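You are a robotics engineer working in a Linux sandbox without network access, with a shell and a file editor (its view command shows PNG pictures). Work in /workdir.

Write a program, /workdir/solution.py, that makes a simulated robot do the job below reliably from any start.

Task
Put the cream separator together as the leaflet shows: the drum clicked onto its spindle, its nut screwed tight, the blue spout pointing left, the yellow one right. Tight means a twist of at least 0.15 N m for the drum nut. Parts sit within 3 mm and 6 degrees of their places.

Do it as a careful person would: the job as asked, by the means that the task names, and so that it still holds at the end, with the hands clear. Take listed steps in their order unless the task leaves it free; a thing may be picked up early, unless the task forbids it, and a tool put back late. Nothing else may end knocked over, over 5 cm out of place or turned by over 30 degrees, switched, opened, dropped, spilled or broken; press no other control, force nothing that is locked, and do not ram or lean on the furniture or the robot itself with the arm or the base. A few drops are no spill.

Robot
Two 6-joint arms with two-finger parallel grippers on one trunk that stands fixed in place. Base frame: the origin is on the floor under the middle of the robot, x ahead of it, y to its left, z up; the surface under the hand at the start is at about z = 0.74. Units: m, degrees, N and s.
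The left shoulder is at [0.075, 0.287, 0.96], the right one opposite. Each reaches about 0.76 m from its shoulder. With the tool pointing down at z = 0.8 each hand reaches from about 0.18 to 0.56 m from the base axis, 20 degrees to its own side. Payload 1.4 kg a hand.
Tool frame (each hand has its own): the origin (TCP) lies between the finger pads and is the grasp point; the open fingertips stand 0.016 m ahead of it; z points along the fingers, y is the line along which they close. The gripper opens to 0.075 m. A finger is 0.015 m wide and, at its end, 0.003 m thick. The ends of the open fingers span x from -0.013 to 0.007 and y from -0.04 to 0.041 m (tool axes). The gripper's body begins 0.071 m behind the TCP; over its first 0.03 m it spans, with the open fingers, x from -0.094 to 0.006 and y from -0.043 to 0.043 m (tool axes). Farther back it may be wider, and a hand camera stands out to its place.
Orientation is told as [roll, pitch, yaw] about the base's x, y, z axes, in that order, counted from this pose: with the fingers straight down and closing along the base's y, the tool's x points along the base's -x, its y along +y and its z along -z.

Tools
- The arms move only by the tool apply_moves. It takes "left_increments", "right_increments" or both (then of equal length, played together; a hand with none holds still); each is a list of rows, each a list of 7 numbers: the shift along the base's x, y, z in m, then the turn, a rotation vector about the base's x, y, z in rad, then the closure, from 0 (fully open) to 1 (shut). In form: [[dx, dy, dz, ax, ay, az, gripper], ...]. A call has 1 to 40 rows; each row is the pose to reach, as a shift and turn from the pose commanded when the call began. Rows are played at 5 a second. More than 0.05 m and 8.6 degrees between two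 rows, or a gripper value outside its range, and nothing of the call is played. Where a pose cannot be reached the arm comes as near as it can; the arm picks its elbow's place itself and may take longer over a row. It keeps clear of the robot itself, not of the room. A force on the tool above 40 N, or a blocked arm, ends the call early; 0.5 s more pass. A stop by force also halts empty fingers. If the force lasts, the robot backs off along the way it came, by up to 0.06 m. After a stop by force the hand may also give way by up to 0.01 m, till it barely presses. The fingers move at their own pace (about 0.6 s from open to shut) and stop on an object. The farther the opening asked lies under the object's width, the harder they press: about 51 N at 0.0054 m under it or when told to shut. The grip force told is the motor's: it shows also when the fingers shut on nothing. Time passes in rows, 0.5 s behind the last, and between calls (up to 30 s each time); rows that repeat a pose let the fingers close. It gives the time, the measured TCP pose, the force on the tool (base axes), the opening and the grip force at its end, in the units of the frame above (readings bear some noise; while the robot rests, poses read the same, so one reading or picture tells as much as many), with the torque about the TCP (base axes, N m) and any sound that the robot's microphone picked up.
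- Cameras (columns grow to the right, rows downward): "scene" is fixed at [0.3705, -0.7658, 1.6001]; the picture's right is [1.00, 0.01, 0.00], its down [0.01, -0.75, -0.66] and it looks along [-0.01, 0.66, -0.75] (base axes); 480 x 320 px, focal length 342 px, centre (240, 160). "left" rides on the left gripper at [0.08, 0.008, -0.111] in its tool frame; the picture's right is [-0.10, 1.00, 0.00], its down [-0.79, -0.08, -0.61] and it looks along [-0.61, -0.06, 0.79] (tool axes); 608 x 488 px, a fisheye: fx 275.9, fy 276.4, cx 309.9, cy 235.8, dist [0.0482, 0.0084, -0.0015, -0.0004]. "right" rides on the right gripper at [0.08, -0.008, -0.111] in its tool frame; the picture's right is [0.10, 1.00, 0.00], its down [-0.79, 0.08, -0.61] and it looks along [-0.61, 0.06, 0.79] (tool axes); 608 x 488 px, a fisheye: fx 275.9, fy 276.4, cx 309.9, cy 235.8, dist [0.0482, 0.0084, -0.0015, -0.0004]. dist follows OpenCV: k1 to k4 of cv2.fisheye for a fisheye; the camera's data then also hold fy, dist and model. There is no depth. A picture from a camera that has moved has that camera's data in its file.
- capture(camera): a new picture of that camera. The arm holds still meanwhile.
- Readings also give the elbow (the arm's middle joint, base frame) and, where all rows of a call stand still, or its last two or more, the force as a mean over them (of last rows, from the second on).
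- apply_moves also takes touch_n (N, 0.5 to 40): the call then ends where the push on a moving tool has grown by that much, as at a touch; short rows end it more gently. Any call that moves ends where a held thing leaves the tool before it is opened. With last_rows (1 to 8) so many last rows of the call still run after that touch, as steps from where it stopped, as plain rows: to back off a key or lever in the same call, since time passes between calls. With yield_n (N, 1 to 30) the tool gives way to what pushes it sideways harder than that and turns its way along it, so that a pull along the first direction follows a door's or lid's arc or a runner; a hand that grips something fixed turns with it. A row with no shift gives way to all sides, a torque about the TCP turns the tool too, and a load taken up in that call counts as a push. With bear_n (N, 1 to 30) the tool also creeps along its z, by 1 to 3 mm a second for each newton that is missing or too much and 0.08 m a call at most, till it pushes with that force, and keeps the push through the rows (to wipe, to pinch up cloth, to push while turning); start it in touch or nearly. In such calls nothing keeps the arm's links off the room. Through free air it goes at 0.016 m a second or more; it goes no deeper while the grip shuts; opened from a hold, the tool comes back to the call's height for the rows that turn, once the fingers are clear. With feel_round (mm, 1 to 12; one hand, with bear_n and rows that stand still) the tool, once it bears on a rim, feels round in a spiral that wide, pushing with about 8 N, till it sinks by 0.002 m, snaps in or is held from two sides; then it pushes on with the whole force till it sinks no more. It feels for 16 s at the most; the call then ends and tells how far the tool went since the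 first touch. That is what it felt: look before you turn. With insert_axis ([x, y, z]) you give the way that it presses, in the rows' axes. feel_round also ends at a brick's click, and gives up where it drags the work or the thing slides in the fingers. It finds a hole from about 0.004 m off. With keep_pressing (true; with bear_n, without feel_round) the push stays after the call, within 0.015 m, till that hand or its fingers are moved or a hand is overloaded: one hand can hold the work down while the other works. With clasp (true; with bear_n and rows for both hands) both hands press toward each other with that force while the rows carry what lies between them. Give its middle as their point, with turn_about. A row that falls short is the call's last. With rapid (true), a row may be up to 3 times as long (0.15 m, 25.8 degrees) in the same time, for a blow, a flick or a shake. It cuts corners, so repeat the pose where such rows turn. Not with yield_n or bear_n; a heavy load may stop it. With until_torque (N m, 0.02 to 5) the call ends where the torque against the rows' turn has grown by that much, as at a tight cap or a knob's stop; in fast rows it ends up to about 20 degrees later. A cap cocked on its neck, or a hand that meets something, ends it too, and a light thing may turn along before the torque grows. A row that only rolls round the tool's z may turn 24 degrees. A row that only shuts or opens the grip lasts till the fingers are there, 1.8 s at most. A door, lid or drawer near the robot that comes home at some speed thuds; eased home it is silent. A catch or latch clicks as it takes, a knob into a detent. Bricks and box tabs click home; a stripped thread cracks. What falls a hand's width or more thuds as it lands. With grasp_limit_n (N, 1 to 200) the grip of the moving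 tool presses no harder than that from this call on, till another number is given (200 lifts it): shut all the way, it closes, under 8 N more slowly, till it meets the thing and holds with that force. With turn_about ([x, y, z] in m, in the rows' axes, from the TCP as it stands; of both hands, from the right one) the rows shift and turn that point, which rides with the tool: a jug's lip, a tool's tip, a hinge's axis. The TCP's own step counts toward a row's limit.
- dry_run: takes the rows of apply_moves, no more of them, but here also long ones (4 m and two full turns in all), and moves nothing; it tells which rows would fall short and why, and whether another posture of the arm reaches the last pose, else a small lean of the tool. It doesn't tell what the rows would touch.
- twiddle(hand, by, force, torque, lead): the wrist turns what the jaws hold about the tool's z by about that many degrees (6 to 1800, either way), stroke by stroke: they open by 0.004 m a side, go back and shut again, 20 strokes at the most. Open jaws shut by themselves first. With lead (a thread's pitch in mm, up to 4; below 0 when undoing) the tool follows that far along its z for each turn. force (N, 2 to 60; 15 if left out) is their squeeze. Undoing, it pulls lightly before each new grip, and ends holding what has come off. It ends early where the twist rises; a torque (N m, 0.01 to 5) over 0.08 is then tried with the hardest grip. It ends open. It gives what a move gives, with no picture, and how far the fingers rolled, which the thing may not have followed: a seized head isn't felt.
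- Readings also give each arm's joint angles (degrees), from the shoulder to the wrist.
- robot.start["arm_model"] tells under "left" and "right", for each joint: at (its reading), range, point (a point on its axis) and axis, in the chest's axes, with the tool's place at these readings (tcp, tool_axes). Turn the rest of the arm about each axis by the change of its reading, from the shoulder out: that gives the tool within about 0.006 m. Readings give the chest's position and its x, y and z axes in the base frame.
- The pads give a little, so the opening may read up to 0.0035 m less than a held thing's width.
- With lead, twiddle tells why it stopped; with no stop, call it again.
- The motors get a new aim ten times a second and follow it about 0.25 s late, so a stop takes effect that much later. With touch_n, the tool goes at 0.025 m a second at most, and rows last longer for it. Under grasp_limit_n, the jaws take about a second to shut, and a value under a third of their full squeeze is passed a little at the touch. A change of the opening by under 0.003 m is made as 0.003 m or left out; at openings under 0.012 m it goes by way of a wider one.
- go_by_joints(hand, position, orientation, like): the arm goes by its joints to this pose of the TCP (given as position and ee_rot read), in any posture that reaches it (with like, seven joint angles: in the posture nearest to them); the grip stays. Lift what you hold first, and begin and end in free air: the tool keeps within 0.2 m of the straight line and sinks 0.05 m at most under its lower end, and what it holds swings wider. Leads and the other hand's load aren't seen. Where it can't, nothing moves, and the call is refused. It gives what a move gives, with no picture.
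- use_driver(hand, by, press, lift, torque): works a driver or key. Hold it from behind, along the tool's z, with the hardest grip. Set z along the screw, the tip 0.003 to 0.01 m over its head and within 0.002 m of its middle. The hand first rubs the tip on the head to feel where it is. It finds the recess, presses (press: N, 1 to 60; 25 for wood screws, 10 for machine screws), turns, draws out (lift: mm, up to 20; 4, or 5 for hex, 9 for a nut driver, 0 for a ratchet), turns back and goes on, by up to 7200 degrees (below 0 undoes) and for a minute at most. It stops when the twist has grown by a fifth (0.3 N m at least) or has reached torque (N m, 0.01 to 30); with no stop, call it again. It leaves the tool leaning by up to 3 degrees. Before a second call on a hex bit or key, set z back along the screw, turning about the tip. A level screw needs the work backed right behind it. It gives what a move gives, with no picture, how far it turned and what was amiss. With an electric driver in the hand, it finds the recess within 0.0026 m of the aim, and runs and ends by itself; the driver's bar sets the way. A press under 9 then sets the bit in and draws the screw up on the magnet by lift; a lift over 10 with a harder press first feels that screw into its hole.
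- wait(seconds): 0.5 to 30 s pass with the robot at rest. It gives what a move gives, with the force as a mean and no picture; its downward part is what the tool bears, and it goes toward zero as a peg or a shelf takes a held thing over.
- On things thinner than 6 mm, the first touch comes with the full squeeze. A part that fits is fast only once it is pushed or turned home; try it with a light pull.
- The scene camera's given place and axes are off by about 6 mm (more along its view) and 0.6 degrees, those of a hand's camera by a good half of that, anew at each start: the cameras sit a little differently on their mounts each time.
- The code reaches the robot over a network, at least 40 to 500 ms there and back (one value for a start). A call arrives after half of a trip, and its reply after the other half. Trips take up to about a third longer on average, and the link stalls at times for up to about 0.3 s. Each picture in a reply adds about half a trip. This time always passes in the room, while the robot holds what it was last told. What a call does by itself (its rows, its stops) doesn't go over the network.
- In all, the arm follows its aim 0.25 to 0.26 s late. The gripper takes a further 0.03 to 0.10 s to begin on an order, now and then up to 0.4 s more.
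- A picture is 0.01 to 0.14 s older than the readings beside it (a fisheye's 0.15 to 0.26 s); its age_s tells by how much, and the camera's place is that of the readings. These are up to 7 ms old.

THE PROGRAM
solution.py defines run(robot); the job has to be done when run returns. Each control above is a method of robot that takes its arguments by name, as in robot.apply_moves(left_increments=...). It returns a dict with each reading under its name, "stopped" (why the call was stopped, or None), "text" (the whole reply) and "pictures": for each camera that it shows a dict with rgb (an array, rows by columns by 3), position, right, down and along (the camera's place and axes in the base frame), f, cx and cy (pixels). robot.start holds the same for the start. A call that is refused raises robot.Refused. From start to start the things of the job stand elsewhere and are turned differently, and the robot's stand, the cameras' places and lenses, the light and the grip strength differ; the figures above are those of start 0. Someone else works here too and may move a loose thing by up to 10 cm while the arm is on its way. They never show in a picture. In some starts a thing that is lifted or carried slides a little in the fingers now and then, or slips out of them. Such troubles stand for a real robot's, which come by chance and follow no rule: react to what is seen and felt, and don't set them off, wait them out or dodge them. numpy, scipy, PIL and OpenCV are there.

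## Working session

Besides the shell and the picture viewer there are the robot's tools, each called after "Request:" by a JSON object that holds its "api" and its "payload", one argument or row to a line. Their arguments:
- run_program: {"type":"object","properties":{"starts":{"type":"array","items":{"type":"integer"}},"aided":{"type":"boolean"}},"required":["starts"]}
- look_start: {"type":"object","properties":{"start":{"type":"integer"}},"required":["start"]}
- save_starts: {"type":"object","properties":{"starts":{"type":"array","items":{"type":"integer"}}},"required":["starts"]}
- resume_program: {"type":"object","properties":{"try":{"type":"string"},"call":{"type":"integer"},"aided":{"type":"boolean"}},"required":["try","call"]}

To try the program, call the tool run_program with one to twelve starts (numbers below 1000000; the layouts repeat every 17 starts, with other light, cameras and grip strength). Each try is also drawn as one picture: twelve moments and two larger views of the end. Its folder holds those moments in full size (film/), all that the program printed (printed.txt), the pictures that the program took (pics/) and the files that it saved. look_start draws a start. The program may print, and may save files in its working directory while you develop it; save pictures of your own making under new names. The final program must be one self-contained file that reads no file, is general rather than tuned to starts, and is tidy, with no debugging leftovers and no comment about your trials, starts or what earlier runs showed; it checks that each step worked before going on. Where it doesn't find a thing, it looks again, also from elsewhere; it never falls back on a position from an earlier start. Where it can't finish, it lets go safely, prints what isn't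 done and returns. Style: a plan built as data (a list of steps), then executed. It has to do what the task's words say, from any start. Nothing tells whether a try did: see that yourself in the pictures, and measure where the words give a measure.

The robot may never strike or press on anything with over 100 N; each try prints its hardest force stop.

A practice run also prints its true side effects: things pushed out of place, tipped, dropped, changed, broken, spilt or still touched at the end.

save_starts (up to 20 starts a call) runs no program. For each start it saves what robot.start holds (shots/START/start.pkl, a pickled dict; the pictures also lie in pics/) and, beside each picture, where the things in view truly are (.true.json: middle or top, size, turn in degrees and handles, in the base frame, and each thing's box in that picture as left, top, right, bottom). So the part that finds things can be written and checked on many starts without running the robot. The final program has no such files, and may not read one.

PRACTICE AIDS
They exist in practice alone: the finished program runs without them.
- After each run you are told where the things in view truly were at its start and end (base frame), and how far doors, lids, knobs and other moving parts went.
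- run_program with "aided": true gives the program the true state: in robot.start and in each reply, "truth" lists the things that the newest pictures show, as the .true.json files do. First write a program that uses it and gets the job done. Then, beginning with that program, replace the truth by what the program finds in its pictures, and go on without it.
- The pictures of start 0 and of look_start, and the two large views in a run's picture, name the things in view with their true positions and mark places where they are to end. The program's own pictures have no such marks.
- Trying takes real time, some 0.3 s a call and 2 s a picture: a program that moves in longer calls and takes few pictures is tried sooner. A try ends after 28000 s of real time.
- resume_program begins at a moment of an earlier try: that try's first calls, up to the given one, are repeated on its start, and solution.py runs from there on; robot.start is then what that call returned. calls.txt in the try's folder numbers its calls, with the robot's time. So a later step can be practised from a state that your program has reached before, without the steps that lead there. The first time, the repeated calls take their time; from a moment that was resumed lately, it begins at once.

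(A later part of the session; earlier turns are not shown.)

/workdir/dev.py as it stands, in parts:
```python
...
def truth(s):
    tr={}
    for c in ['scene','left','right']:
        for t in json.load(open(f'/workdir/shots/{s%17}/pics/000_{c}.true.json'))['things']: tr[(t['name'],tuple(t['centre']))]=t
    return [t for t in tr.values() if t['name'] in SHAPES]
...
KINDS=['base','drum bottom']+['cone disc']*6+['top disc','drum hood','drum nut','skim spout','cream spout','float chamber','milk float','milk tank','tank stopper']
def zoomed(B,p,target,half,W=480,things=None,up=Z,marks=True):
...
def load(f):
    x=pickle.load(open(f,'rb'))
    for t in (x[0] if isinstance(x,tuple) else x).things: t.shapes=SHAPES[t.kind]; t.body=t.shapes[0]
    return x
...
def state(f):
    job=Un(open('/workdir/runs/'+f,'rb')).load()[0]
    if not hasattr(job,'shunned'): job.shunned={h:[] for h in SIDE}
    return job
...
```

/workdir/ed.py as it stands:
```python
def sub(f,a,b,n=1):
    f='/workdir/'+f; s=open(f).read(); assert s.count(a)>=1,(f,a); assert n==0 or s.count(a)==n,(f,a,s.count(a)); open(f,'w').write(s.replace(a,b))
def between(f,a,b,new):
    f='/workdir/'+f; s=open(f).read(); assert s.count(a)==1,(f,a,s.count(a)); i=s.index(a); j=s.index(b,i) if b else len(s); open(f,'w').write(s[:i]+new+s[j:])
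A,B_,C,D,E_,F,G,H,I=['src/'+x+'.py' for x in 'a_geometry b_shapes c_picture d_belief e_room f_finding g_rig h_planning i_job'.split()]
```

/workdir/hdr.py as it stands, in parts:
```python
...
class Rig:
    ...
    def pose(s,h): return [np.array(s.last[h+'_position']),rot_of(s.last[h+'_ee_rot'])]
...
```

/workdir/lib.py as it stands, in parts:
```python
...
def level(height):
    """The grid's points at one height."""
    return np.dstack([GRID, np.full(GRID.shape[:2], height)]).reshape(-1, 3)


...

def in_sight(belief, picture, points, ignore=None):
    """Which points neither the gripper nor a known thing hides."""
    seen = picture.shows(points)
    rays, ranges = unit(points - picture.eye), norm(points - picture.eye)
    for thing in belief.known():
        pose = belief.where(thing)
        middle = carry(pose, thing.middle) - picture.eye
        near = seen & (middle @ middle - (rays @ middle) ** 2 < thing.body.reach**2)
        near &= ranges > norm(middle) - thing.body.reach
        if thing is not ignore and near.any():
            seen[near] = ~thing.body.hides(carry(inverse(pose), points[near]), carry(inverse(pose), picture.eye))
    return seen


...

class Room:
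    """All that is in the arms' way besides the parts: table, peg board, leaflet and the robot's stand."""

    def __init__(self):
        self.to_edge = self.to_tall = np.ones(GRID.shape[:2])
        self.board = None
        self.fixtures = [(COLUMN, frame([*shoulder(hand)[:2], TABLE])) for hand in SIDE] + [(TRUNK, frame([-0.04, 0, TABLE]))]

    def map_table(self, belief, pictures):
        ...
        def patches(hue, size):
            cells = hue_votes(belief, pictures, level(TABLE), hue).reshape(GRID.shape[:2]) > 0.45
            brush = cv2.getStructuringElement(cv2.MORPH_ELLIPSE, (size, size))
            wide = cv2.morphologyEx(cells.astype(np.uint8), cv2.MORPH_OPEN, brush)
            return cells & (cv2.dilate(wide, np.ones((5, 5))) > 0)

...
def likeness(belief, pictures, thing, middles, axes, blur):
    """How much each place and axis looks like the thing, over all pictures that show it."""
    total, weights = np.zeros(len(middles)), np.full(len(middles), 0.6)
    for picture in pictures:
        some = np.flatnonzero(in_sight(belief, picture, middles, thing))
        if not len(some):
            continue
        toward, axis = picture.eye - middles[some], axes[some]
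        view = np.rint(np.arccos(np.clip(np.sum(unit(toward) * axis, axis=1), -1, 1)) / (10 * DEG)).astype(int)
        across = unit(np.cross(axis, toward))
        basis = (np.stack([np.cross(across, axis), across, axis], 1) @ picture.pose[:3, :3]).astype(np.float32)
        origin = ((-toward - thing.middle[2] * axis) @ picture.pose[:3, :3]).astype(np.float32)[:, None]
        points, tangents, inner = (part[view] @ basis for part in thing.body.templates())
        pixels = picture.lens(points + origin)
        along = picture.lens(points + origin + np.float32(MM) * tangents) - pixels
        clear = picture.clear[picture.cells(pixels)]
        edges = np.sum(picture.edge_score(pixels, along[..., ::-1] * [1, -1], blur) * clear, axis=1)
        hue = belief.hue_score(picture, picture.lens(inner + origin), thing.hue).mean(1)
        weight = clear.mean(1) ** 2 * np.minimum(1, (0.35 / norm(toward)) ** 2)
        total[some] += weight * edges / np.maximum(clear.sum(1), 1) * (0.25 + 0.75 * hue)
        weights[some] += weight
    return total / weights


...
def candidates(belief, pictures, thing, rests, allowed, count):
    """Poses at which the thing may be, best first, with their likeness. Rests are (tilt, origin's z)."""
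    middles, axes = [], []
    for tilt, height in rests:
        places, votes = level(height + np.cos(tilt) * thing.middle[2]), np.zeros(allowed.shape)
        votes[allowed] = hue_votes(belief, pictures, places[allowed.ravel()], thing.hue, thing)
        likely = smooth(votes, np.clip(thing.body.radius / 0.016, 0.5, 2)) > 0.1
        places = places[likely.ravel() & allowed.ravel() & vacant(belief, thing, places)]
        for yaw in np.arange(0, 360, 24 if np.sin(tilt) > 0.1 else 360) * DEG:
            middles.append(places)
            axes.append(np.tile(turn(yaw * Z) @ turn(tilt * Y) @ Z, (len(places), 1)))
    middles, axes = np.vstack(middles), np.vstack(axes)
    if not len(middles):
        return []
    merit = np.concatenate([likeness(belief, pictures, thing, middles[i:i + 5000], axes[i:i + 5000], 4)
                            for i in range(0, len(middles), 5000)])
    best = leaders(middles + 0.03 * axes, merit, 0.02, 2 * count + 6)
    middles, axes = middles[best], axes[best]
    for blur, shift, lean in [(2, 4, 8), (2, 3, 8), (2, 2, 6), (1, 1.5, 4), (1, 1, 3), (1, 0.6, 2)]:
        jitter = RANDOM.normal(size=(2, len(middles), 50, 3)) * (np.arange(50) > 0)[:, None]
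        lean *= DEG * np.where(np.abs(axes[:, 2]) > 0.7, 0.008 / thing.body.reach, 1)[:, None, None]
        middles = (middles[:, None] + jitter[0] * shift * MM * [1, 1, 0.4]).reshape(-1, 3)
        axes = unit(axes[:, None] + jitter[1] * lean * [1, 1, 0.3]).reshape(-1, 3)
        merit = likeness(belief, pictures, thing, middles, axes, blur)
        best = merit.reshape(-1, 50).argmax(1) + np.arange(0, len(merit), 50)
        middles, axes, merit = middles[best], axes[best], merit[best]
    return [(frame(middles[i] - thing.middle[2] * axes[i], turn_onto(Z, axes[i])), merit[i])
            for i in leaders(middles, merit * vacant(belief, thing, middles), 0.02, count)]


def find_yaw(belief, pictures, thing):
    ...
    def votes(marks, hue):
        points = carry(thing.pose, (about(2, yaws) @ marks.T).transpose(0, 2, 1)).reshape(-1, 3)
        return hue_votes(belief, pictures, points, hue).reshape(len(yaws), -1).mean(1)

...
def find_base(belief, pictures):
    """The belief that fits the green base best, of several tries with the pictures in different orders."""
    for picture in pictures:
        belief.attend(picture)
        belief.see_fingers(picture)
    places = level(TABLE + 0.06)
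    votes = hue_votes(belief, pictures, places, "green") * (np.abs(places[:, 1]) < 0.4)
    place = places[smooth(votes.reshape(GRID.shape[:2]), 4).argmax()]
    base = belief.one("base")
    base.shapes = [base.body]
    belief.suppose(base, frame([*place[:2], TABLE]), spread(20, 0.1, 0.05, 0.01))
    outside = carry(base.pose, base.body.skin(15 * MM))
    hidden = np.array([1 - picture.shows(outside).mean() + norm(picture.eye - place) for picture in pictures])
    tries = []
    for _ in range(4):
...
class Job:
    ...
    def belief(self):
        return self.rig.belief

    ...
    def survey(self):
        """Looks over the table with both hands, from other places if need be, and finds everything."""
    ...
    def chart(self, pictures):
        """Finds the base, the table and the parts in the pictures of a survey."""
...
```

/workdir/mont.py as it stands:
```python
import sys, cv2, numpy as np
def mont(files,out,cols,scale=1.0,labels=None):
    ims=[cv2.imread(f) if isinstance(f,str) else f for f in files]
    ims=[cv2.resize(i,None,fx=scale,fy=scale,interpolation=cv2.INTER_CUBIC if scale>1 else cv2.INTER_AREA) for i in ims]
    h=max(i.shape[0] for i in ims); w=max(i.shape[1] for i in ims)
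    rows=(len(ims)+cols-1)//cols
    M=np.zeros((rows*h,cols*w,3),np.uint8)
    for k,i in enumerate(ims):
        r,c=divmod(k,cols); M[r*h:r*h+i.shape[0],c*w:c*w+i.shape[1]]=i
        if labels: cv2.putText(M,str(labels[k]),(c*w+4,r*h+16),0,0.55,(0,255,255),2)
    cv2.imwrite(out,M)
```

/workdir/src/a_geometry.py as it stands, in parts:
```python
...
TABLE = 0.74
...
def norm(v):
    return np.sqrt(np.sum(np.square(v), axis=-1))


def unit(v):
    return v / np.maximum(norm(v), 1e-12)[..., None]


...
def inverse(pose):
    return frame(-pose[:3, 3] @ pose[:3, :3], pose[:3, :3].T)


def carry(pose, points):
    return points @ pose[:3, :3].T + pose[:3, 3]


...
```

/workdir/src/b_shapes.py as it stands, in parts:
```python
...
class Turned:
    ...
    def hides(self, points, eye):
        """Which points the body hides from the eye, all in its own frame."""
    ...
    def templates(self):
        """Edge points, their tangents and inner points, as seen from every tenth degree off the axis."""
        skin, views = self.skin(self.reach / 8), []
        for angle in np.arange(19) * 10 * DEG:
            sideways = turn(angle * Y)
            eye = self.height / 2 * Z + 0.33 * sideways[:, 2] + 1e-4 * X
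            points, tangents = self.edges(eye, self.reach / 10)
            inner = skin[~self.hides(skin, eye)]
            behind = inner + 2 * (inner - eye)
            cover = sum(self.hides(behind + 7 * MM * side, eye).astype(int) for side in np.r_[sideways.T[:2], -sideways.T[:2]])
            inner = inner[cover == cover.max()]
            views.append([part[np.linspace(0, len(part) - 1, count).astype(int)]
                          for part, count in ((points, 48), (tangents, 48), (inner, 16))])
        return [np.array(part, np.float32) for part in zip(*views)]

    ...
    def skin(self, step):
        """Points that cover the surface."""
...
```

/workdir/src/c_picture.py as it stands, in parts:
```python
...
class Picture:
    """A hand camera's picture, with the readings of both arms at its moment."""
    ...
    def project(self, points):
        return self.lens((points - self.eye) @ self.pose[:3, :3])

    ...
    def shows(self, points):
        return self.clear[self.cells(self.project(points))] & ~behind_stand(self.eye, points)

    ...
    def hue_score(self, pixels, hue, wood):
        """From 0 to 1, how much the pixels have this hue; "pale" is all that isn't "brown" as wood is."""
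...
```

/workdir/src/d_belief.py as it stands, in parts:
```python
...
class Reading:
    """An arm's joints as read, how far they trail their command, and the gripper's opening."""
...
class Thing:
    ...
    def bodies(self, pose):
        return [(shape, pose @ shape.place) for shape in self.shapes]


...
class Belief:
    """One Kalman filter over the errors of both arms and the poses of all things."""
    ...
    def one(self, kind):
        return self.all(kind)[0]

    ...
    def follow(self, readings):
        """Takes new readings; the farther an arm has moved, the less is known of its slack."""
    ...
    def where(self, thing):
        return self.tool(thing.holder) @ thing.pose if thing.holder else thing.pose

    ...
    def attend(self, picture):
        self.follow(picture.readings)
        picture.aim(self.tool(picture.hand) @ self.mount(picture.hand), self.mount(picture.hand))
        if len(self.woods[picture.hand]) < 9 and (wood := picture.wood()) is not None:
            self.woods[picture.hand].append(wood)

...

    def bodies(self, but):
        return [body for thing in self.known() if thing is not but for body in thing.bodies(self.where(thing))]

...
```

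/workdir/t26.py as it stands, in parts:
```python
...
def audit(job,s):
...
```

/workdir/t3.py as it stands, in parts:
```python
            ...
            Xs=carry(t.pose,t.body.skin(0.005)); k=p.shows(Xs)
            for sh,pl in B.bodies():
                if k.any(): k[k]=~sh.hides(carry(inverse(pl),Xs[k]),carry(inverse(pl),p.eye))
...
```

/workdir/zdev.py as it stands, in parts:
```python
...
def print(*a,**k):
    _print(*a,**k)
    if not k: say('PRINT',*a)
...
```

```bash
cd /workdir; sed -n 1,300p src/i_job.py
```

```text
# ---------------------------------------------------------------- the job


@dataclass(frozen=True)
class Part:
    """A part to fit, in mm: its foot's height over the table when seated, and lifts above that seat."""

    kind: str
    seat: float
    clear: float  # the lift at which it passes over all that is built so far
    gates: tuple  # the lifts at which a snug fit begins
    bore: float = 0  # the height of those fits in the part
    drop: float = 0  # the lift at which the fingers let go
    aim: float = 0.7  # how exactly it is aimed
    mass: float = 0.03  # in kg
    yaw: float = 0
    finish: str = None  # what makes it fast


SKIM = Part("skim spout", 87.3, clear=102, gates=(12.5, 5.5), aim=1, yaw=90)
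CREAM = Part("cream spout", 131.3, clear=58, gates=(5.5,), aim=1, yaw=-90)
PLAN = [
    ("fit", Part("drum bottom", 89, clear=24, gates=(10.3,), drop=1, mass=0.2, finish="click")),
    *[("fit", Part("cone disc", 105.3 + 3.5 * i, clear=82 - 3.5 * i, gates=(55.7 - 3.5 * i, 41.2 - 3.5 * i), bore=16,
                   drop=max(9 - 3.5 * i, 2))) for i in range(6)],
    ("fit", Part("top disc", 126.3, clear=61, gates=(34.7, 20.2), bore=16, drop=2)),
    ("fit", Part("drum hood", 105.3, clear=84, gates=(16.7,), bore=55)),
    ("fit", Part("drum nut", 163.3, clear=26, gates=(13.7,), finish="screw")),
    ("make_way", SKIM),
    ("fit", SKIM),
    ("fit", CREAM),
    ("aim", SKIM),
    ("aim", CREAM),
    ("fit", Part("float chamber", 175.3, clear=22, gates=(5.5,), aim=1)),
    ("fit", Part("milk float", 184, clear=39, gates=(6.3,), drop=1.5, aim=1)),
    ("fit", Part("milk tank", 205.2, clear=24, gates=(6.5,), aim=1, mass=0.2)),
    ("fit", Part("tank stopper", 213.2, clear=31, gates=(17.8,), aim=1, finish="plug")),
    ("aim", SKIM),
    ("aim", CREAM),
]
THREAD_PITCH = 1.5
TIGHT = 0.3
PUSHES = (15, 20, 25, 30, 35)
TRIES = 8
IN_REACH = np.minimum(*(norm(GRID - shoulder(hand)[:2]) for hand in SIDE)) < 0.8
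# Where the left hand looks from first, as x, y, z, yaw and pitch; the right one mirrors it.
VIEWS = [(0.27, 0.30, 1.0, 0, 0), (0.22, 0.12, 0.99, -15, 0), (0.36, 0.2, 1.0, -70, 10), (0.33, 0.12, 0.97, 30, 0), (0.30, 0.0, 0.97, -20, 10),
         (0.44, 0.02, 1.0, -55, 22), (0.50, 0.22, 1.0, -15, 22), (0.48, 0.44, 1.0, 10, 22), (0.30, 0.48, 0.99, 35, 5)]
VIEW_OFFSETS = [(0, 0, 0, 0, 0), (-0.03, 0.03, 0.01, 8, 5), (-0.02, -0.02, -0.01, -8, 8)]
PARKED = (0.22, 0.52, 1.03, 55, 15)
SEARCH_ORDER = [SPOUTS + ("milk tank", "float chamber", "top disc", "milk float"),
                ("cone disc", "drum hood", "drum bottom", "tank stopper", "drum nut")]


def mirrored(hand, view):
    x, y, z, yaw, pitch = view
    return frame([x, y * SIDE[hand], z], pointing(yaw * DEG * SIDE[hand], pitch * DEG))


def usual_rests(thing):
    """How a thing stands before anyone has touched it, as tilts and heights of its origin."""
    if thing.kind in ON_PEGS:
        return [(0, PEG_SEAT)]
    if thing.kind == "tank stopper":
        return [(0, BOARD)]
    return [(tilt, TABLE + height) for tilt, height in thing.body.rests()
            if tilt == 0 or thing.kind == "drum bottom" and 100 * DEG < tilt < 130 * DEG]


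def all_rests(thing):
    """Every way in which a thing may have come to lie."""
    return sorted({*usual_rests(thing), *((tilt, floor + height) for floor in (TABLE, BOARD)
                                          for tilt, height in thing.body.rests())})


class Job:
    def __init__(self, robot):
        self.rig = Rig(robot, ["base"] + [part.kind for action, part in PLAN if action == "fit"])
        self.room = Room()
        self.troubles = Trouble, robot.Refused, np.linalg.LinAlgError
        self.parked = set()
        self.shunned = {hand: [] for hand in SIDE}
        self.grasp = self.hand = None

    @property
    def belief(self):
        return self.rig.belief

    @property
    def planner(self):
        return Planner(self.belief, self.room, self.shunned)

    def seat_of(self, part, lift=0, spin=np.eye(4)):
        base = self.belief.one("base").pose
        return base @ frame((part.seat + lift) * MM * Z, turn(part.yaw * DEG * Z)) @ spin

    def lifted(self, thing, part):
        """How many millimetres a thing is over its seat."""
        return (self.belief.where(thing) - self.seat_of(part))[2, 3] / MM

    def on_stack(self, thing):
        return norm((self.belief.where(thing) - self.belief.one("base").pose)[:2, 3]) < 30 * MM

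    # ---- seeing

    def survey(self):
        """Looks over the table with both hands, from other places if need be, and finds everything."""
        rig = self.rig
        for hand in SIDE:
            rig.anchor(hand)
        rig.move("right", [joints_for("right", mirrored("right", PARKED))], BRISK)
        for offset in VIEW_OFFSETS:
            pictures = []
            for hand in SIDE:
                for view in VIEWS:
                    rig.move(hand, [joints_for(hand, mirrored(hand, np.add(view, offset)))], BRISK)
                    pictures.append(rig.picture(hand))
                rig.move(hand, [joints_for(hand, mirrored(hand, PARKED))], BRISK)
                self.parked.add(hand)
            try:
                self.chart(pictures)
                break
            except Trouble as trouble:
                print(f"Looking again: {trouble}")
                rig.belief, self.room = Belief([thing.kind for thing in self.belief.things]), Room()
                rig.take(rig.reply)
        else:
            raise Trouble("the separator's base and peg board were not found")
        for thing in self.belief.things:
            if thing.pose is None:
                self.search(thing)

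    def chart(self, pictures):
        """Finds the base, the table and the parts in the pictures of a survey."""
        readings = self.belief.readings
        belief = self.rig.belief = find_base(self.belief, pictures)
        belief.one("base").fitted = True
        for picture in pictures:
            belief.attend(picture)
            belief.see_stand(picture)
        self.room.map_table(belief, pictures)
        for kinds in SEARCH_ORDER:
            allowed = (self.room.to_edge > 0) & IN_REACH & ((self.room.to_tall > 0) | (kinds is SEARCH_ORDER[0]))
            for kind in kinds:
                for thing in belief.all(kind):
                    locate(belief, pictures, thing, usual_rests(thing), allowed)
            sweep(belief, pictures, sorted(belief.known(), key=lambda thing: -thing.body.radius))
            self.room.map_table(belief, pictures)
        self.room.map_board(belief)
        belief.follow(readings)

    def look(self, hand, wanted=None):
        """Takes a picture and fits all that it shows; gives the things that fit. A held one may have slid."""
        belief, fitting = self.belief, set()
        picture = self.picture = self.rig.picture(hand)
        belief.attend(picture)
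        belief.see_fingers(picture)
        belief.see_stand(picture)
        for thing in sorted(belief.known(), key=lambda thing: (thing.kind != "base", -thing.body.radius)):
            if thing.kind != "base":
                belief.loosen(thing, spread(0.3, 0.3, 0.4, 0.4) if thing.holder else spread(0.1, 0.02, 0.02, 0.05))
            quality = belief.see(picture, thing) or 0
            for slide in (3, 7) if thing.holder == hand else ():
                if quality < 0.55:
                    belief.slide(thing, slide)
                    quality = belief.see(picture, thing) or 0
            if quality < LEAST_QUALITY and not thing.holder and not thing.fitted:
                if thing is wanted or not thing.faint and in_plain_view(belief, picture, thing):
                    belief.loosen(thing, spread(3, 1.5, 2, 4))
                    quality, thing.missed = belief.see(picture, thing) or 0, True
            if quality >= LEAST_QUALITY:
                fitting.add(thing)
                thing.missed = False
        return fitting

    def confirm(self, hand, thing):
        if thing not in self.look(hand, thing):
            raise Trouble(f"the {thing.kind} is not where it was")

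    def views_of(self, place):
        """Hands and tool poses to look at a place from, the nearest first."""
        views = [(hand, shifted(mirrored(hand, view), height * Z)) for hand in SIDE for view in VIEWS for height in (0, 0.07)]
        views = [(hand, tool) for hand, tool in views
                 if self.planner.room_left(hand, joints_for(hand, tool)) > 3 * DEG and self.planner.clearance(
                     hand, joints_for(hand, tool[None]), gripper_balls(OPEN), self.belief.bodies(but=None))[0] > 25 * MM]
        views = [view for i, view in enumerate(views) if not i or norm((view[1] - views[i - 1][1])[:2, 3]) > MM]
        return sorted(views, key=lambda view: norm(place - carry(view[1], np.array([-0.06, 0, 0.22]))))

    def search(self, thing, part=None):
        """Looks for a thing round where it was last, then on the whole table; with its part given, on the stack too."""
        belief, pictures = self.belief, []
        last = belief.one("base").pose[:3, 3] if thing.pose is None else carry(thing.pose, thing.middle)
        views, thing.pose = self.views_of(last), None
        for some, within in ((views[:3], 0.15), (views[3:6], 0.3), (views[6:], 2)):
            for hand, tool in sorted(some, key=lambda view: view[0] != self.hand):
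                self.rig.set_opening(hand, OPEN)
                self.travel(hand, tool)
                self.look(hand)
                pictures.append(self.picture)
            readings = belief.readings
            allowed = (self.room.to_edge > 0) & IN_REACH & (norm(GRID - last[:2]) < within)
            found = locate(belief, pictures, thing, all_rests(thing), allowed)
            if part and not found:
                found = locate_over(belief, pictures, thing, self.seat_of(part), part.clear * MM)
            if found:
                sweep(belief, pictures, [thing])
            belief.follow(readings)
            if found:
                thing.missed, thing.faint = False, norm(carry(thing.pose, thing.middle) - last) < 4 * MM
                return

    def doubted(self):
        return [thing for thing in self.belief.known() if thing.missed and not thing.fitted and not thing.holder]

    # ---- moving

    def park(self, hand):
        if hand not in self.parked:
            self.go(hand, mirrored(hand, PARKED))
            self.parked.add(hand)

    def travel(self, hand, tool, beyond=None):
        """Goes to a tool pose with the other arm out of the way."""
        self.park(OTHER[hand])
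        self.parked.discard(hand)
        self.go(hand, tool, beyond)

    def go(self, hand, tool, beyond=None):
        """Takes a clear path to a tool pose, if the robot finds it in reach, and the pose beyond it too."""
        self.hand, further = hand, [] if beyond is None else [self.belief.joints_to(hand, beyond)]
        for path, _ in zip(self.planner.paths(hand, tool), range(4)):
            postures = [self.belief.joints_to(hand, pose) for pose in tool_at(hand, path)]
            if self.rig.reaches(hand, postures + further):
                self.rig.move(hand, postures, BRISK)
                if self.belief.held(hand):
                    self.belief.slide(self.belief.held(hand), 1)
                return
        raise Trouble(f"the {hand} arm finds no clear way")

    def rise(self, hand, height):
        self.rig.glide(hand, shifted(self.belief.tool(hand), height * Z))

    # ---- handling

    def approach(self, thing, grasp):
        """Brings the open fingers over a grasp, and looks."""
        if not grasp:
            raise Trouble(f"the {thing.kind} can't be gripped where it is")
        hand, tool, self.grasp = grasp.hand, thing.pose @ grasp.pose, grasp
        self.shunned[hand].append(tool)
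        self.rig.set_opening(hand, grasp.grip.width * MM + TAKING_PLAY)
        self.travel(hand, self.planner.hover(hand, tool, max(50 * MM, TABLE + 95 * MM - tool[2, 3])), tool)
        self.confirm(hand, thing)

    def straddle(self, thing, grasp):
        """Lowers the open fingers round a thing."""
        rig, hand = self.rig, grasp.hand
        rig.glide(hand, shifted(thing.pose @ grasp.pose, NEAR * Z))
        self.confirm(hand, thing)
        rig.glide(hand, thing.pose @ grasp.pose, SLOW)
        for _ in range(2):
            tool = self.belief.tool(hand)[:3, 3]
            if norm(shift := (thing.pose @ grasp.pose)[:3, 3] - tool) > 1.2 * MM:
                rig.nudge(hand, tool, shift)

    def take(self, thing, grasp):
        """Grips a thing where it stands."""
        self.approach(thing, grasp)
        if any(norm((other.pose - thing.pose)[:2, 3]) < 0.3 for other in self.doubted()):
            raise Trouble("something nearby has moved")
        self.straddle(thing, grasp)
        self.rig.set_opening(grasp.hand, 0)
        if not self.holds(grasp.hand):
            thing.missed = True
            raise Trouble(f"the fingers did not close on the {thing.kind}")
        self.shunned[grasp.hand].pop()
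        self.belief.suppose(thing, thing.pose, spread(1.5, 1.5, 2.5, 2.5), grasp.hand)

    def holds(self, hand):
        width = self.grasp.grip.width * MM
        return max(width - 5 * MM, 0.5 * MM) < self.rig.width(hand) < width + 4 * MM

    def lift(self, thing, part):
        """Lifts a held thing straight off the stack or its peg, or from the table and out from under what is over it."""
        hand, pose = thing.holder, self.belief.where(thing)
        self.rig.servos[hand].mass = part.mass
        height = carry(pose, thing.body.skin(8 * MM))[:, 2].min() - TABLE
        if self.on_stack(thing):
            self.rise(hand, max(part.clear - self.lifted(thing, part), 5) * MM)
        elif self.room.beside_board(pose[:3, 3]) < 0:
            self.rise(hand, max(LIFT + 18 * MM - height, 5 * MM))
        elif height < LIFT / 2:
            tool = self.belief.tool(hand)
            ways = shifted(tool, NEAR * Z), self.planner.hover(hand, tool, LIFT)
            self.rig.move(hand, [self.belief.joints_to(hand, way) for way in ways], CALM)
        self.confirm(hand, thing)

    def let_go(self, hand, thing, rests_at, rise, doubt=2):
```

```bash
cd /workdir; sed -n 300,600p src/i_job.py
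```

```text
    def let_go(self, hand, thing, rests_at, rise, doubt=2):
        """Opens the fingers and takes the hand away upward."""
        self.rig.set_opening(hand, self.rig.width(hand) + LEAVING_PLAY + 1.5 * MM)
        self.belief.suppose(thing, rests_at, spread(doubt, doubt, doubt, 3))
        self.rig.servos[hand].mass = 0
        self.rise(hand, rise)

    def set_down(self, thing, stages):
        """Puts a held thing on the table, at the first of these poses that the hand can reach."""
        hand = thing.holder
        stages = (self.planner.best_spin(thing, stage, LIFT, self.rig.width(hand) + LEAVING_PLAY) for stage in stages)
        stage = next((stage for stage in stages if stage is not None), None)
        if stage is None:
            raise Trouble(f"the {thing.kind} can't be put down as it is held")
        self.travel(hand, shifted(stage, LIFT * Z) @ inverse(thing.pose), stage @ inverse(thing.pose))
        self.confirm(hand, thing)
        self.rig.glide(hand, shifted(stage, 6 * MM * Z) @ inverse(thing.pose))
        self.rig.glide(hand, shifted(stage, -2 * MM * Z) @ inverse(thing.pose), SLOW, free=False)
        self.let_go(hand, thing, self.belief.where(thing), LIFT)
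        self.confirm(hand, thing)

    def fetch(self, thing, part):
        """Gets a thing into a hand that can fit it, with a change of grip on the table if need be."""
        for _ in range(3):
            self.take(thing, self.planner.transfer(thing, self.seat_of(part, part.drop), (part.clear - part.drop) * MM))
            self.lift(thing, part)
            if self.grasp.stage is None:
                return
            self.set_down(thing, chain([self.grasp.stage], self.planner.stages(thing)))
        raise Trouble(f"no good grip on the {thing.kind} was found")

    # ---- fitting

    def pass_gate(self, thing, part, lift, rubs):
        """Lowers a held part a little way into a snug fit, rubbing it about by these reaches; True if it went in."""
        rig, hand, bore = self.rig, thing.holder, part.bore * MM * Z
        gate = carry(self.seat_of(part, lift), bore)

        def point():
            return carry(self.belief.where(thing), bore)

        for _ in range(3):
            miss = point() + rig.sinking(hand, point(), (point() - gate)[2])[1] - gate
            if norm(miss) < part.aim * MM:
                break
            rig.move(hand, [rig.joints(hand) + rig.swing(hand, point(), -miss)], SLOW)
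        rig.move(hand, [rig.joints(hand) + rig.sinking(hand, point(), (point() - gate)[2] + 7 * MM)[0]], SLOW, free=False)
        for reach in (*rubs, None):
            if (point() - gate)[2] < -3.2 * MM:
                return True
            if reach:
                rig.rub(hand, point(), gate - point(), reach * MM)
        return False

    def insert(self, thing, part):
        """Lowers a held part onto the stack."""
        rig, hand = self.rig, thing.holder
        low = self.seat_of(part, part.drop)
        goal = self.planner.best_spin(thing, low, (part.clear - part.drop) * MM, rig.width(hand) + LEAVING_PLAY)
        if goal is None:
            raise Trouble(f"the {thing.kind} can't be fitted as it is held")

        def tool(lift):
            return self.seat_of(part, lift, inverse(low) @ goal) @ inverse(thing.pose)

        self.shunned[hand].append(tool(part.drop))
        rig.sounds = ""
        self.travel(hand, tool(part.clear), tool(part.drop))
        self.confirm(hand, thing)
        for gate in part.gates:
            for attempt in range(3):
                if attempt or self.lifted(thing, part) > gate + 11:
                    rig.glide(hand, tool(gate + 8))
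                    self.confirm(hand, thing)
                if self.pass_gate(thing, part, gate, (2.5, 4) if part.aim < 1 else (1.5,) * (attempt == 2)):
                    break
            else:
                raise Trouble(f"the {thing.kind} does not go in")
        if self.lifted(thing, part) > part.drop + 1.5 or part.kind in SPOUTS:
            rig.glide(hand, tool(part.drop - 1), CALM, free=False)
        self.shunned[hand].pop()

    def seated(self, thing, part):
        error = difference(self.belief.where(thing), self.seat_of(part))
        return norm(error[:3]) < 2.5 * MM and angle_between(self.belief.where(thing)[:3, 2], Z) < 3 * DEG

    def release(self, thing, part):
        """Lets a part go on the stack, and checks that it sits in its place."""
        hand, turned = self.hand, heading(self.belief.where(thing)[:, 0]) - heading(self.seat_of(part)[:, 0])
        self.let_go(hand, thing, self.seat_of(part, 0, frame(rotation=turn(turned * Z))), (part.clear - part.drop) * MM, 0.7)
        if part.finish:
            return
        self.confirm(hand, thing)
        if not self.seated(thing, part):
            thing.missed = True
            raise Trouble(f"the {thing.kind} does not sit right")

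    def upright_tool(self, thing, part, lift):
        """The tool pose at which a held thing stands on the stack's axis at this lift, turned as it is."""
        turned = heading(self.belief.where(thing)[:, 0]) - heading(self.seat_of(part)[:, 0])
        return self.seat_of(part, lift, frame(rotation=turn(turned * Z))) @ inverse(thing.pose)

    def push(self, thing, part, force):
        self.rig.press(thing.holder, self.upright_tool(thing, part, max(self.lifted(thing, part) - 4, 0)), force)

    def click(self, thing, part):
        """Presses the drum home, with a steeper grip if the hand leans too far to push."""
        if "snap" not in self.rig.sounds and angle_between(self.belief.tool(thing.holder)[:3, 2], -Z) > 32 * DEG:
            self.let_go(thing.holder, thing, self.belief.where(thing), LIFT)
            self.confirm(self.hand, thing)
            self.take(thing, self.planner.steepest(thing))
        for force in PUSHES[1:]:
            if "snap" not in self.rig.sounds:
                self.push(thing, part, force)
        if "snap" not in self.rig.sounds:
            raise Trouble("the drum does not click")

    def plug(self, thing, part):
        """Pushes the stopper ever harder, till it is down and goes no farther."""
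        for force in PUSHES:
            before = self.lifted(thing, part)
            self.push(thing, part, force)
            if before - 1 < self.lifted(thing, part) < 3:
                break
        self.confirm(thing.holder, thing)
        if self.lifted(thing, part) > 4:
            raise Trouble("the stopper does not go home")

    def screw(self, thing, part):
        """Runs the nut down stroke by stroke with a light grip, and tightens it in short turns with a firm one."""
        rig, hand = self.rig, thing.holder

        def carried(tool, angles, sink=0):
            return [nudged(tool, np.r_[0, 0, -sink, 0, 0, angle], self.seat_of(part)[:3, 3]) for angle in angles]

        def grip(pitch):
            pad = self.seat_of(part, self.lifted(thing, part) + 13)[:3, 3]
            rotation = pointing(heading(pad - shoulder(hand)), pitch)
            return frame(pad - rotation @ PAD, rotation)

        def arc(tool):
            return self.planner.longest_arc(hand, tool, self.seat_of(part)[:3, 3])

        start = self.belief.tool(hand)
        rig.wind(hand, carried(start, np.linspace(0, max(arc(start)[0], -90 * DEG), 14), 2 * MM))
        self.belief.suppose(thing, self.seat_of(part, np.clip(self.lifted(thing, part), 0, 10)), spread(0.3, 1.5, 1, 0.1))
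        pitch = max(np.arange(15, 50, 5) * DEG, key=lambda pitch: min(np.ptp(arc(grip(pitch))), 170 * DEG) - 0.7 * pitch)
        last, first = arc(grip(pitch))
        for stroke in range(int(10 * 2 * np.pi / max(first - last, 60 * DEG))):
            rig.set_opening(hand, 44 * MM)
            tools = carried(grip(pitch), np.linspace(last if stroke else wrap(heading(-self.belief.tool(hand)[:3, 0]) - heading(-grip(pitch)[:3, 0])), first, 12))
            rig.move(hand, [self.belief.joints_to(hand, tool) for tool in tools], BRISK)
            self.confirm(hand, thing)
            near = self.lifted(thing, part) < 1
            rig.set_opening(hand, 0, 30 if near else 14)
            tools = carried(self.belief.tool(hand), np.linspace(0, last - first, int((first - last) / (7 * DEG)) + 2), 2 * MM)
            rows = 2 if near else len(tools)
            for row in range(0, len(tools) - 1, rows):
                if rig.wind(hand, tools[row:row + rows + 1]) > TIGHT and near:
                    return
            sunk = min(THREAD_PITCH * (first - last) / (2 * np.pi), self.lifted(thing, part))
            thing.pose = shifted(thing.pose, -sunk * MM * Z)
            self.belief.loosen(thing, spread(0.1, 0.4, 0.5, 0))
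        raise Trouble("the nut does not come tight")

    def assemble(self, thing, part):
        """Puts a thing in its place."""
        if not thing.holder:
            for other in self.doubted() + [thing] * (thing.pose is None):
                self.search(other, part if other is thing else None)
            if thing.pose is None:
                raise Trouble(f"the {thing.kind} was not found")
            if self.seated(thing, part) and not part.finish:
                return
            self.fetch(thing, part)
        self.insert(thing, part)
        if part.finish:
            getattr(self, part.finish)(thing, part)
        self.release(thing, part)

    def swing(self, thing, part):
        """Looks at a spout's nozzle from close by; if it is off its direction, swings it there between the fingers."""
        rig, grasp = self.rig, self.planner.fork(thing)
        self.approach(thing, grasp)
        for _ in range(4):
            self.belief.suppose(thing, find_yaw(self.belief, [self.picture], thing), spread(0.5, 0.5, 0.5, 2))
            self.confirm(grasp.hand, thing)
            if abs(difference(thing.pose, self.seat_of(part))[5]) < 2.5 * DEG:
                return
            self.straddle(thing, grasp)
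            rig.set_opening(grasp.hand, (grasp.grip.width + 1) * MM)
            goal = aim = self.seat_of(part) @ grasp.pose
            for _ in range(4):
                rig.glide(grasp.hand, aim, SLOW, free=False)
                short = (goal - self.belief.tool(grasp.hand))[:3, 3] @ goal[:3, 1]
                if abs(short) < MM:
                    break
                aim = shifted(aim, np.clip(short, -6 * MM, 6 * MM) * goal[:3, 1])
            self.let_go(grasp.hand, thing, self.seat_of(part), LIFT)
            self.look(grasp.hand)
        raise Trouble(f"the {thing.kind} does not point its way")

    def recover(self, thing, part, regrip):
        """Gets the hand clear after a trouble, with the thing if it still has it."""
        hand = self.hand
        if thing.holder and not self.holds(hand):
            self.belief.suppose(thing, self.belief.where(thing), spread(5, 5, 5, 5))
            self.rig.servos[hand].mass, thing.missed = 0, True
        if thing.holder:
            self.lift(thing, part)
            if regrip:
                self.set_down(thing, self.planner.stages(thing))
        elif hand and hand not in self.parked:
            if self.rig.closure[hand] == 1:
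                self.rig.set_opening(hand, self.rig.width(hand) + TAKING_PLAY)
            if self.planner.cramped(hand):
                self.rise(hand, LIFT)

    def persist(self, work, thing, part):
        """Does a piece of work, trying anew after each trouble."""
        for attempt in range(TRIES):
            try:
                if attempt:
                    self.recover(thing, part, regrip=attempt % 2 == 0)
                work(thing, part)
                self.shunned = {hand: [] for hand in SIDE}
                return
            except self.troubles as trouble:
                print(f"{part.kind}: {trouble}")
        raise Trouble(f"the {part.kind} failed {TRIES} times")

    # ---- the plan's actions

    def fit(self, part):
        thing = min((thing for thing in self.belief.all(part.kind) if not thing.fitted), key=lambda thing: thing.pose is None)
        self.persist(self.assemble, thing, part)
        thing.fitted = True

    def make_way(self, part):
        pass

    def aim(self, part):
        self.persist(self.swing, self.belief.one(part.kind), part)

    def withdraw(self):
        """Puts down what is still held and takes both hands clear."""
        for hand in sorted(SIDE, key=lambda hand: hand != self.hand):
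            thing = self.belief.held(hand)
            with suppress(*self.troubles):
                if thing and self.holds(hand):
                    self.set_down(thing, self.planner.stages(thing))
            with suppress(*self.troubles):
                if thing and thing.holder:
                    self.unload(thing)
            with suppress(*self.troubles):
                self.park(hand)

    def unload(self, thing):
        """Lowers a held thing straight onto whatever is under it and lets it go."""
        hand, bodies = thing.holder, self.belief.bodies(but=thing)
        skin = carry(self.belief.where(thing), thing.body.skin(8 * MM))
        depth = next(depth for depth in np.arange(0, 1, 2 * MM) if self.room.gap(skin - (depth + 2 * MM) * Z, bodies).min() < 0)
        with suppress(*self.troubles):
            self.rise(hand, -depth)
        self.let_go(hand, thing, self.belief.where(thing), LIFT)


def run(robot):
    job, steps = Job(robot), list(PLAN)
    try:
        job.survey()
        while steps:
            action, part = steps[0]
            getattr(job, action)(part)
            steps.pop(0)
        print("The separator is assembled.")
    except job.troubles as trouble:
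        print(f"Stopped: {trouble}. Not done: " + ", ".join(f"{action} the {part.kind}" for action, part in steps))
    finally:
        job.withdraw()
```

```bash
cd /workdir; cat dev.py; cat t26.py; cat ed.py; cat rep.py; ls runs | tail -30
```

```text
import glob,pickle,json,time,sys
import types
src=''.join(open(f).read() for f in sorted(glob.glob('/workdir/src/[a-y]_*.py')))
import os
if open('/workdir/lib.py').read()!=src:
    open(f'/workdir/lib.{os.getpid()}','w').write(src); os.replace(f'/workdir/lib.{os.getpid()}','/workdir/lib.py')
from lib import *
import lib
from mont import mont
np.set_printoptions(suppress=True,linewidth=200,precision=2)
def pose_of(r,h): return frame(r[h+'_position'],Rotation.from_euler('xyz',r[h+'_ee_rot'],degrees=True).as_matrix()@DOWN)
def old_pics(f):
    L=pickle.load(open(f,'rb')); out=[]; cmd={}
    for e in L:
        cmd[e['h']]=joints_for(e['h'],frame(*e['cmd']))
        if e['kind']=='cap':
            rd={}
            for h in SIDE:
                q=joints_for(h,pose_of(e['r'],h)); rd[h]=Reading(q,cmd.get(h,q)-q,e['r'][h+'_width'])
            out.append(Picture(e['pic'],e['h'],rd))
    return out
def truth(s):
    tr={}
    for c in ['scene','left','right']:
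        for t in json.load(open(f'/workdir/shots/{s%17}/pics/000_{c}.true.json'))['things']: tr[(t['name'],tuple(t['centre']))]=t
    return [t for t in tr.values() if t['name'] in SHAPES]
def true_pose(t):
    p=np.array([*t['centre'][:2],t['foot_top_z'][0]]); R=turn(t['yaw']*DEG*Z)
    if 'spout' in t['name']: p-=0.039*R[:,0]
    return frame(p,R)
def draw(B,pic,scale=2,things=None,rot=True):
    im=cv2.resize(np.ascontiguousarray(pic.rgb[:370,:,::-1]),None,fx=scale,fy=scale,interpolation=cv2.INTER_CUBIC)
    for t in things or B.known():
        for u,v in pic.project(B.visible_edges(pic,t,B.where(t))[0]): cv2.circle(im,(int(round((u+.5)*scale-.5)),int(round((v+.5)*scale-.5))),0 if scale<3 else 1,(255,0,255),-1)
    return cv2.rotate(im,cv2.ROTATE_180) if rot else im
KINDS=['base','drum bottom']+['cone disc']*6+['top disc','drum hood','drum nut','skim spout','cream spout','float chamber','milk float','milk tank','tank stopper']
def zoomed(B,p,target,half,W=480,things=None,up=Z,marks=True):
    o=p.eye; a=target-o; D=norm(a); a=a/D; r=unit(np.cross(a,up)); d=np.cross(a,r); f=W/2/(half/D)
    u,v=np.meshgrid(np.arange(W)-W/2,np.arange(W)-W/2)
    m=p.project(o+(a+u[...,None]/f*r+v[...,None]/f*d)).astype(np.float32)
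    im=cv2.remap(np.ascontiguousarray(p.rgb[...,::-1]),m[...,0],m[...,1],cv2.INTER_LANCZOS4)
    for t in (things or B.known()) if marks else []:
        c=B.visible_edges(p,t,B.where(t))[0]-o
        for x,y,z in zip(c@r,c@d,c@a):
            if z>0: cv2.circle(im,(int(round(x/z*f+W/2)),int(round(y/z*f+W/2))),1,(255,0,255),-1)
    return im

def load(f):
    x=pickle.load(open(f,'rb'))
    for t in (x[0] if isinstance(x,tuple) else x).things: t.shapes=SHAPES[t.kind]; t.body=t.shapes[0]
    return x
def ALLSH(): return [x for v in SHAPES.values() for x in v if x is not NOZZLE_TIP]+[PEG,COLLAR,HOLDER,COLUMN,TRUNK,NOZZLE_TIP]
class Un(pickle.Unpickler):
    def persistent_load(s,i): return None if i=='robot' else ALLSH()[i[1]]
    def find_class(s,m,n):
        if n=='eval': return lambda x: getattr(lib,x)
        return super().find_class(m,n)
def state(f):
    job=Un(open('/workdir/runs/'+f,'rb')).load()[0]
    if not hasattr(job,'shunned'): job.shunned={h:[] for h in SIDE}
    return job
def logged(f):
    """Belief and Picture rebuilt from a logged look; the arm's errors are frozen."""
    d=pickle.load(open(f,'rb')); h=d['hand']; B=Belief([k for k,_,_ in d['things']])
    B.covariance*=0; B.errors={x:np.zeros(36) for x in SIDE}
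    q=joints_for(h,d['tool']); B.readings={x:Reading(q,np.zeros(6),d['width']) for x in SIDE}
    B.errors[h][SEAT]=difference(inverse(d['tool'])@d['pose'],MOUNT[h])
    for t,(k,pose,holder) in zip(B.things,d['things']): t.pose=pose
    p=Picture(dict(rgb=cv2.imdecode(d['jpg'],1)[...,::-1],f=d['focal'][0],fy=d['focal'][1],cx=d['centre'][0]+.5,cy=d['centre'][1]+.5,dist=d['bend'][:4][::-1]),h,B.readings)
    B.attend(p); return B,p
def try_shapes(kind,files,profiles,dev=(1.5,1.5,2,1)):
    L=[logged(f) for f in files]; P0=[B.one(kind).pose for B,p in L]
    for name,shape in profiles.items():
        qs=[]
        for (B,p),pose in zip(L,P0):
            t=B.one(kind); t.body=shape; t.shapes=[shape]+t.shapes[1:]; B.suppose(t,pose,spread(*dev)); qs.append(B.see(p,t,9) or 0)
        print(name,np.round(np.mean(qs),3),np.round(qs,2))
from dev import *
from scipy.optimize import linear_sum_assignment
def audit(job,s):
    B=job.belief; T=truth(s); E=[]
    for k in dict.fromkeys(KINDS[1:]):
        ts=[t for t in T if t['name']==k]; bs=[b for b in B.all(k) if b.pose is not None]
        if len(bs)<len(ts): print('MISSING',k)
        if not bs: continue
        tp=np.array([np.array(t['centre'])-(0.039*turn(t['yaw']*DEG*Z)[:,0] if 'spout' in k else 0) for t in ts]); bp=np.array([carry(b.pose,b.middle) for b in bs])
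        for i,j in zip(*linear_sum_assignment(norm(tp[:,None]-bp))):
            E.append((k,tp[i],bp[j],angle_between(bs[j].pose[:3,2],Z)/DEG-ts[i]['tilt'],wrap(heading(bs[j].pose[:,0])-ts[i]['yaw']*DEG)/DEG if 'spout' in k else 0))
    tp=np.array([e[1] for e in E]); bp=np.array([e[2] for e in E]); ok=np.array([e[0]!='drum bottom' for e in E])
    c=tp[ok].mean(0); d=(bp-tp)[ok]; th=np.sum(np.cross(tp[ok]-c,d)[:,2])/np.sum((tp[ok]-c)[:,:2]**2); res=bp-tp-d.mean(0)-th*np.cross(Z,tp-c)
    b=B.one('base').pose
    print(s,'base',b[:2,3]*1000,f'yaw{heading(b[:,0])/DEG:.1f} frame',d.mean(0)*1000,f'{th/DEG:.1f}',[(e[0],(r*1000).round().tolist(),round(e[3]),round(e[4])) for e,r in zip(E,res) if norm(r)>(4 if e[0]!='drum bottom' else 14)*MM or abs(e[3])>5 or abs(e[4])>3])
if __name__=='__main__':
  for a in sys.argv[1:]:
    for d in sorted(glob.glob(f'runs/{a}_*')): audit(state(d[5:]+'/state00.pkl'),int(d.split('start')[1]))
def sub(f,a,b,n=1):
    f='/workdir/'+f; s=open(f).read(); assert s.count(a)>=1,(f,a); assert n==0 or s.count(a)==n,(f,a,s.count(a)); open(f,'w').write(s.replace(a,b))
def between(f,a,b,new):
    f='/workdir/'+f; s=open(f).read(); assert s.count(a)==1,(f,a,s.count(a)); i=s.index(a); j=s.index(b,i) if b else len(s); open(f,'w').write(s[:i]+new+s[j:])
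A,B_,C,D,E_,F,G,H,I=['src/'+x+'.py' for x in 'a_geometry b_shapes c_picture d_belief e_room f_finding g_rig h_planning i_job'.split()]
import sys,glob,re
for a in sys.argv[1:]:
    for d in sorted(glob.glob(f'/workdir/runs/{a}_*')):
        print('==',d.split('/')[-1]); L=open(d+'/trace.txt').read().split('\n')
        for l in L:
            if re.search('PRINT|SEARCH|found|NOTE|FORCE|RUB|END|DRY|survey|STAGE',l): print(l[:260])
        print(' '.join(m[1]+':'+m[2] for l in L if (m:=re.search(r'TAKE \S+ (\S{2})\S* \S+ cost(\S+)',l))), '| last',L[-2][:14])
018_start6
019_start6
020_start6
021_start6
022_start6
023_start6
024_start6
025_start6
026_start6
027_start6
028_start6
029_start6
030_start6
031_start6
032_start6
033_start6
034_start6
035_start6
036_start1
036_start2
037_start1
038_start1
039_start10
039_start11
039_start12
039_start13
039_start14
039_start15
039_start16
039_start9
```

```bash
cd /workdir; cat runs/039_start12/trace.txt | cut -c1-250; ls runs/039_start12; python3 - <<'E'
from dev import *
print([t for t in truth(12) if t['name'] in('drum nut','tank stopper')])
job=state('039_start12/state00.pkl'); B=job.belief
print(B.one('drum nut').pose, job.room.board)
S=pickle.load(open('runs/039_start12/survey.pkl','rb'))
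P=[Picture(d,h,{k:Reading(**v) for k,v in r.items()}) for d,h,r in S]
ims=[]
tgt=np.array([0.428,-0.347,0.753])
for p in P:
    B.attend(p)
    if p.shows(tgt[None])[0] and norm(p.eye-tgt)<0.45: ims.append(zoomed(B,p,tgt,0.05,W=300,marks=False))
print(len(ims))
tgt=B.one('drum nut').pose[:3,3]
for p in P:
    B.attend(p)
    if p.shows(tgt[None])[0] and norm(p.eye-tgt)<0.45: ims.append(zoomed(B,p,tgt,0.05,W=300,marks=True,things=[B.one('drum nut')]))
ims+= [np.zeros_like(ims[0])]*(-len(ims)%5)
cv2.imwrite('v/a.png',np.vstack([np.hstack(ims[i:i+5]) for i in range(0,len(ims),5)]))
E
```

```text
[41 97] survey [356.5  81.2 739.9] []
[41 97] CHECKPOINT 0 call 41
calls.txt
film
film.png
pics
printed.txt
servo.txt
solution.py
state00.pkl
survey.pkl
trace.txt
[{'name': 'tank stopper', 'centre': [0.376, -0.34, 0.813], 'size': [0.022, 0.022, 0.122], 'yaw': -92.0, 'tilt': 0, 'foot_top_z': [0.752, 0.874], 'box': [143, 158, 187, 209]}, {'name': 'drum nut', 'centre': [0.428, -0.347, 0.753], 'size': [0.03, 0.03, 0.013], 'yaw': 88.0, 'tilt': 29, 'foot_top_z': [0.74, 0.766], 'box': [179, 175, 201, 194]}]
[[ 0.92 -0.    0.4   0.42]
 [ 0.03  1.   -0.06  0.32]
 [-0.4   0.07  0.92  0.74]
 [ 0.    0.    0.    1.  ]] (array([[ 0.03, -1.  ,  0.  ,  0.29],
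       [ 1.  ,  0.03,  0.  , -0.25],
       [ 0.  ,  0.  ,  1.  ,  0.75],
       [ 0.  ,  0.  ,  0.  ,  1.  ]]), array([0.13, 0.13]))
2
```

View /workdir/v/a.png

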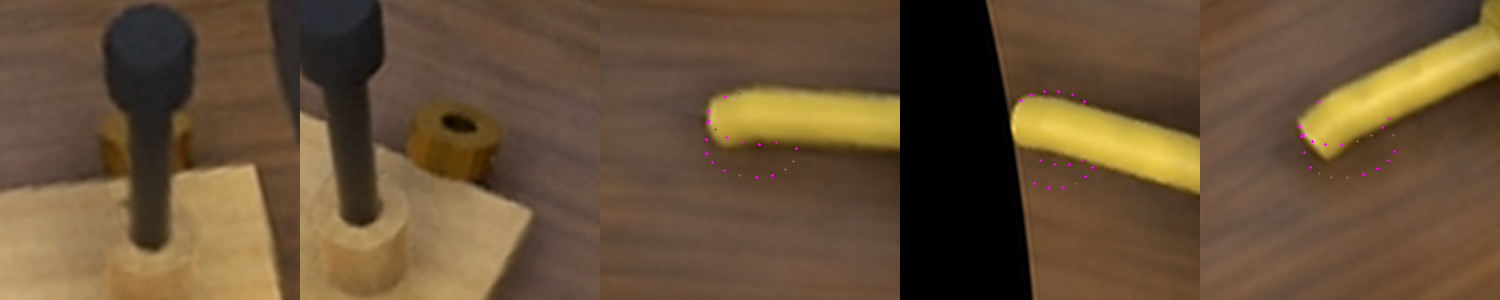

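```bash
cd /workdir; cp -r src src_bak2; python3 - <<'E'
from ed import *
between(E_,'def in_sight(','class Room:','''def in_sight(picture, points, bodies):
    """Which points neither the gripper nor these bodies hide."""
    seen = picture.shows(points)
    rays, ranges = unit(points - picture.eye), norm(points - picture.eye)
    for shape, pose in bodies:
        middle = carry(pose, shape.height / 2 * Z) - picture.eye
        near = seen & (middle @ middle - (rays @ middle) ** 2 < shape.reach**2) & (ranges > norm(middle) - shape.reach)
        if near.any():
            seen[near] = ~shape.hides(carry(inverse(pose), points[near]), carry(inverse(pose), picture.eye))
    return seen


def in_plain_view(belief, picture, thing):
    """Whether so much of a thing should show, from so near, that it can't be overlooked."""
    pose = belief.where(thing)
    points = carry(pose, thing.body.skin(thing.body.reach / 3))
    return norm(pose[:3, 3] - picture.eye) < 0.45 and in_sight(picture, points, belief.bodies(but=thing)).mean() > 0.6


def hue_votes(belief, pictures, points, hue, bodies):
    """For each point, how well the pictures in which these bodies don't hide it agree on this hue."""
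    total, count = np.zeros(len(points)), np.full(len(points), 0.5)
    for picture in pictures:
        seen = in_sight(picture, points, bodies)
        total += seen * belief.hue_score(picture, picture.project(points), hue)
        count += seen
    return total / count


''')
sub(E_,'hue_votes(belief, pictures, level(TABLE), hue)','hue_votes(belief, pictures, level(TABLE), hue, belief.bodies())')
sub(D,'def bodies(self, but):','def bodies(self, but=None):')
for f in (H,I): sub(f,'bodies(but=None)','bodies()',0)
sub(F,'in_sight(belief, picture, middles, thing)','in_sight(picture, middles, belief.bodies(but=thing))')
sub(F,'places[allowed.ravel()], thing.hue, thing)','places[allowed.ravel()], thing.hue, belief.bodies(but=thing))')
sub(F,'return hue_votes(belief, pictures, points, hue).reshape','''bodies = belief.bodies(but=thing) + [(thing.body, thing.pose)]
        return hue_votes(belief, pictures, points, hue, bodies).reshape''')
sub(F,'places, "green")','places, "green", [])')
sub(B_,'''        inner = skin[~self.hides(skin, eye)]''','''        inner = skin[~self.hides(skin, eye)]''')
E
cat > t27.py <<'E'
from dev import *
from t26 import audit
class R0:
    Refused=KeyError
def rechart(d):
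    job=state(d+'/state00.pkl'); S=pickle.load(open(f'runs/{d}/survey.pkl','rb'))
    P=[Picture(x,h,{k:Reading(**v) for k,v in r.items()}) for x,h,r in S]
    rd=job.belief.readings; job.rig.belief=Belief(KINDS); job.rig.belief.follow(rd); job.room=Room(); t=time.time(); job.chart(P); print(f'{time.time()-t:.0f}s',end=' '); return job,P
if __name__=='__main__':
  for a in sys.argv[1:]:
    for d in sorted(glob.glob(f'runs/{a}')):
        job,P=rechart(d[5:]); audit(job,int(d.split('start')[1]))
E
python3 t27.py 039_start12 039_start13
```

```text
24s 12 base [356.51  81.13] yaw0.4 frame [ 2.09  0.95 -0.19] 0.3 [('drum nut', [-1.0, -1.0, -5.0], -19, 0)]
22s 13 base [402.41 132.56] yaw-0.1 frame [-2.56  2.3   0.12] 0.0 []
```

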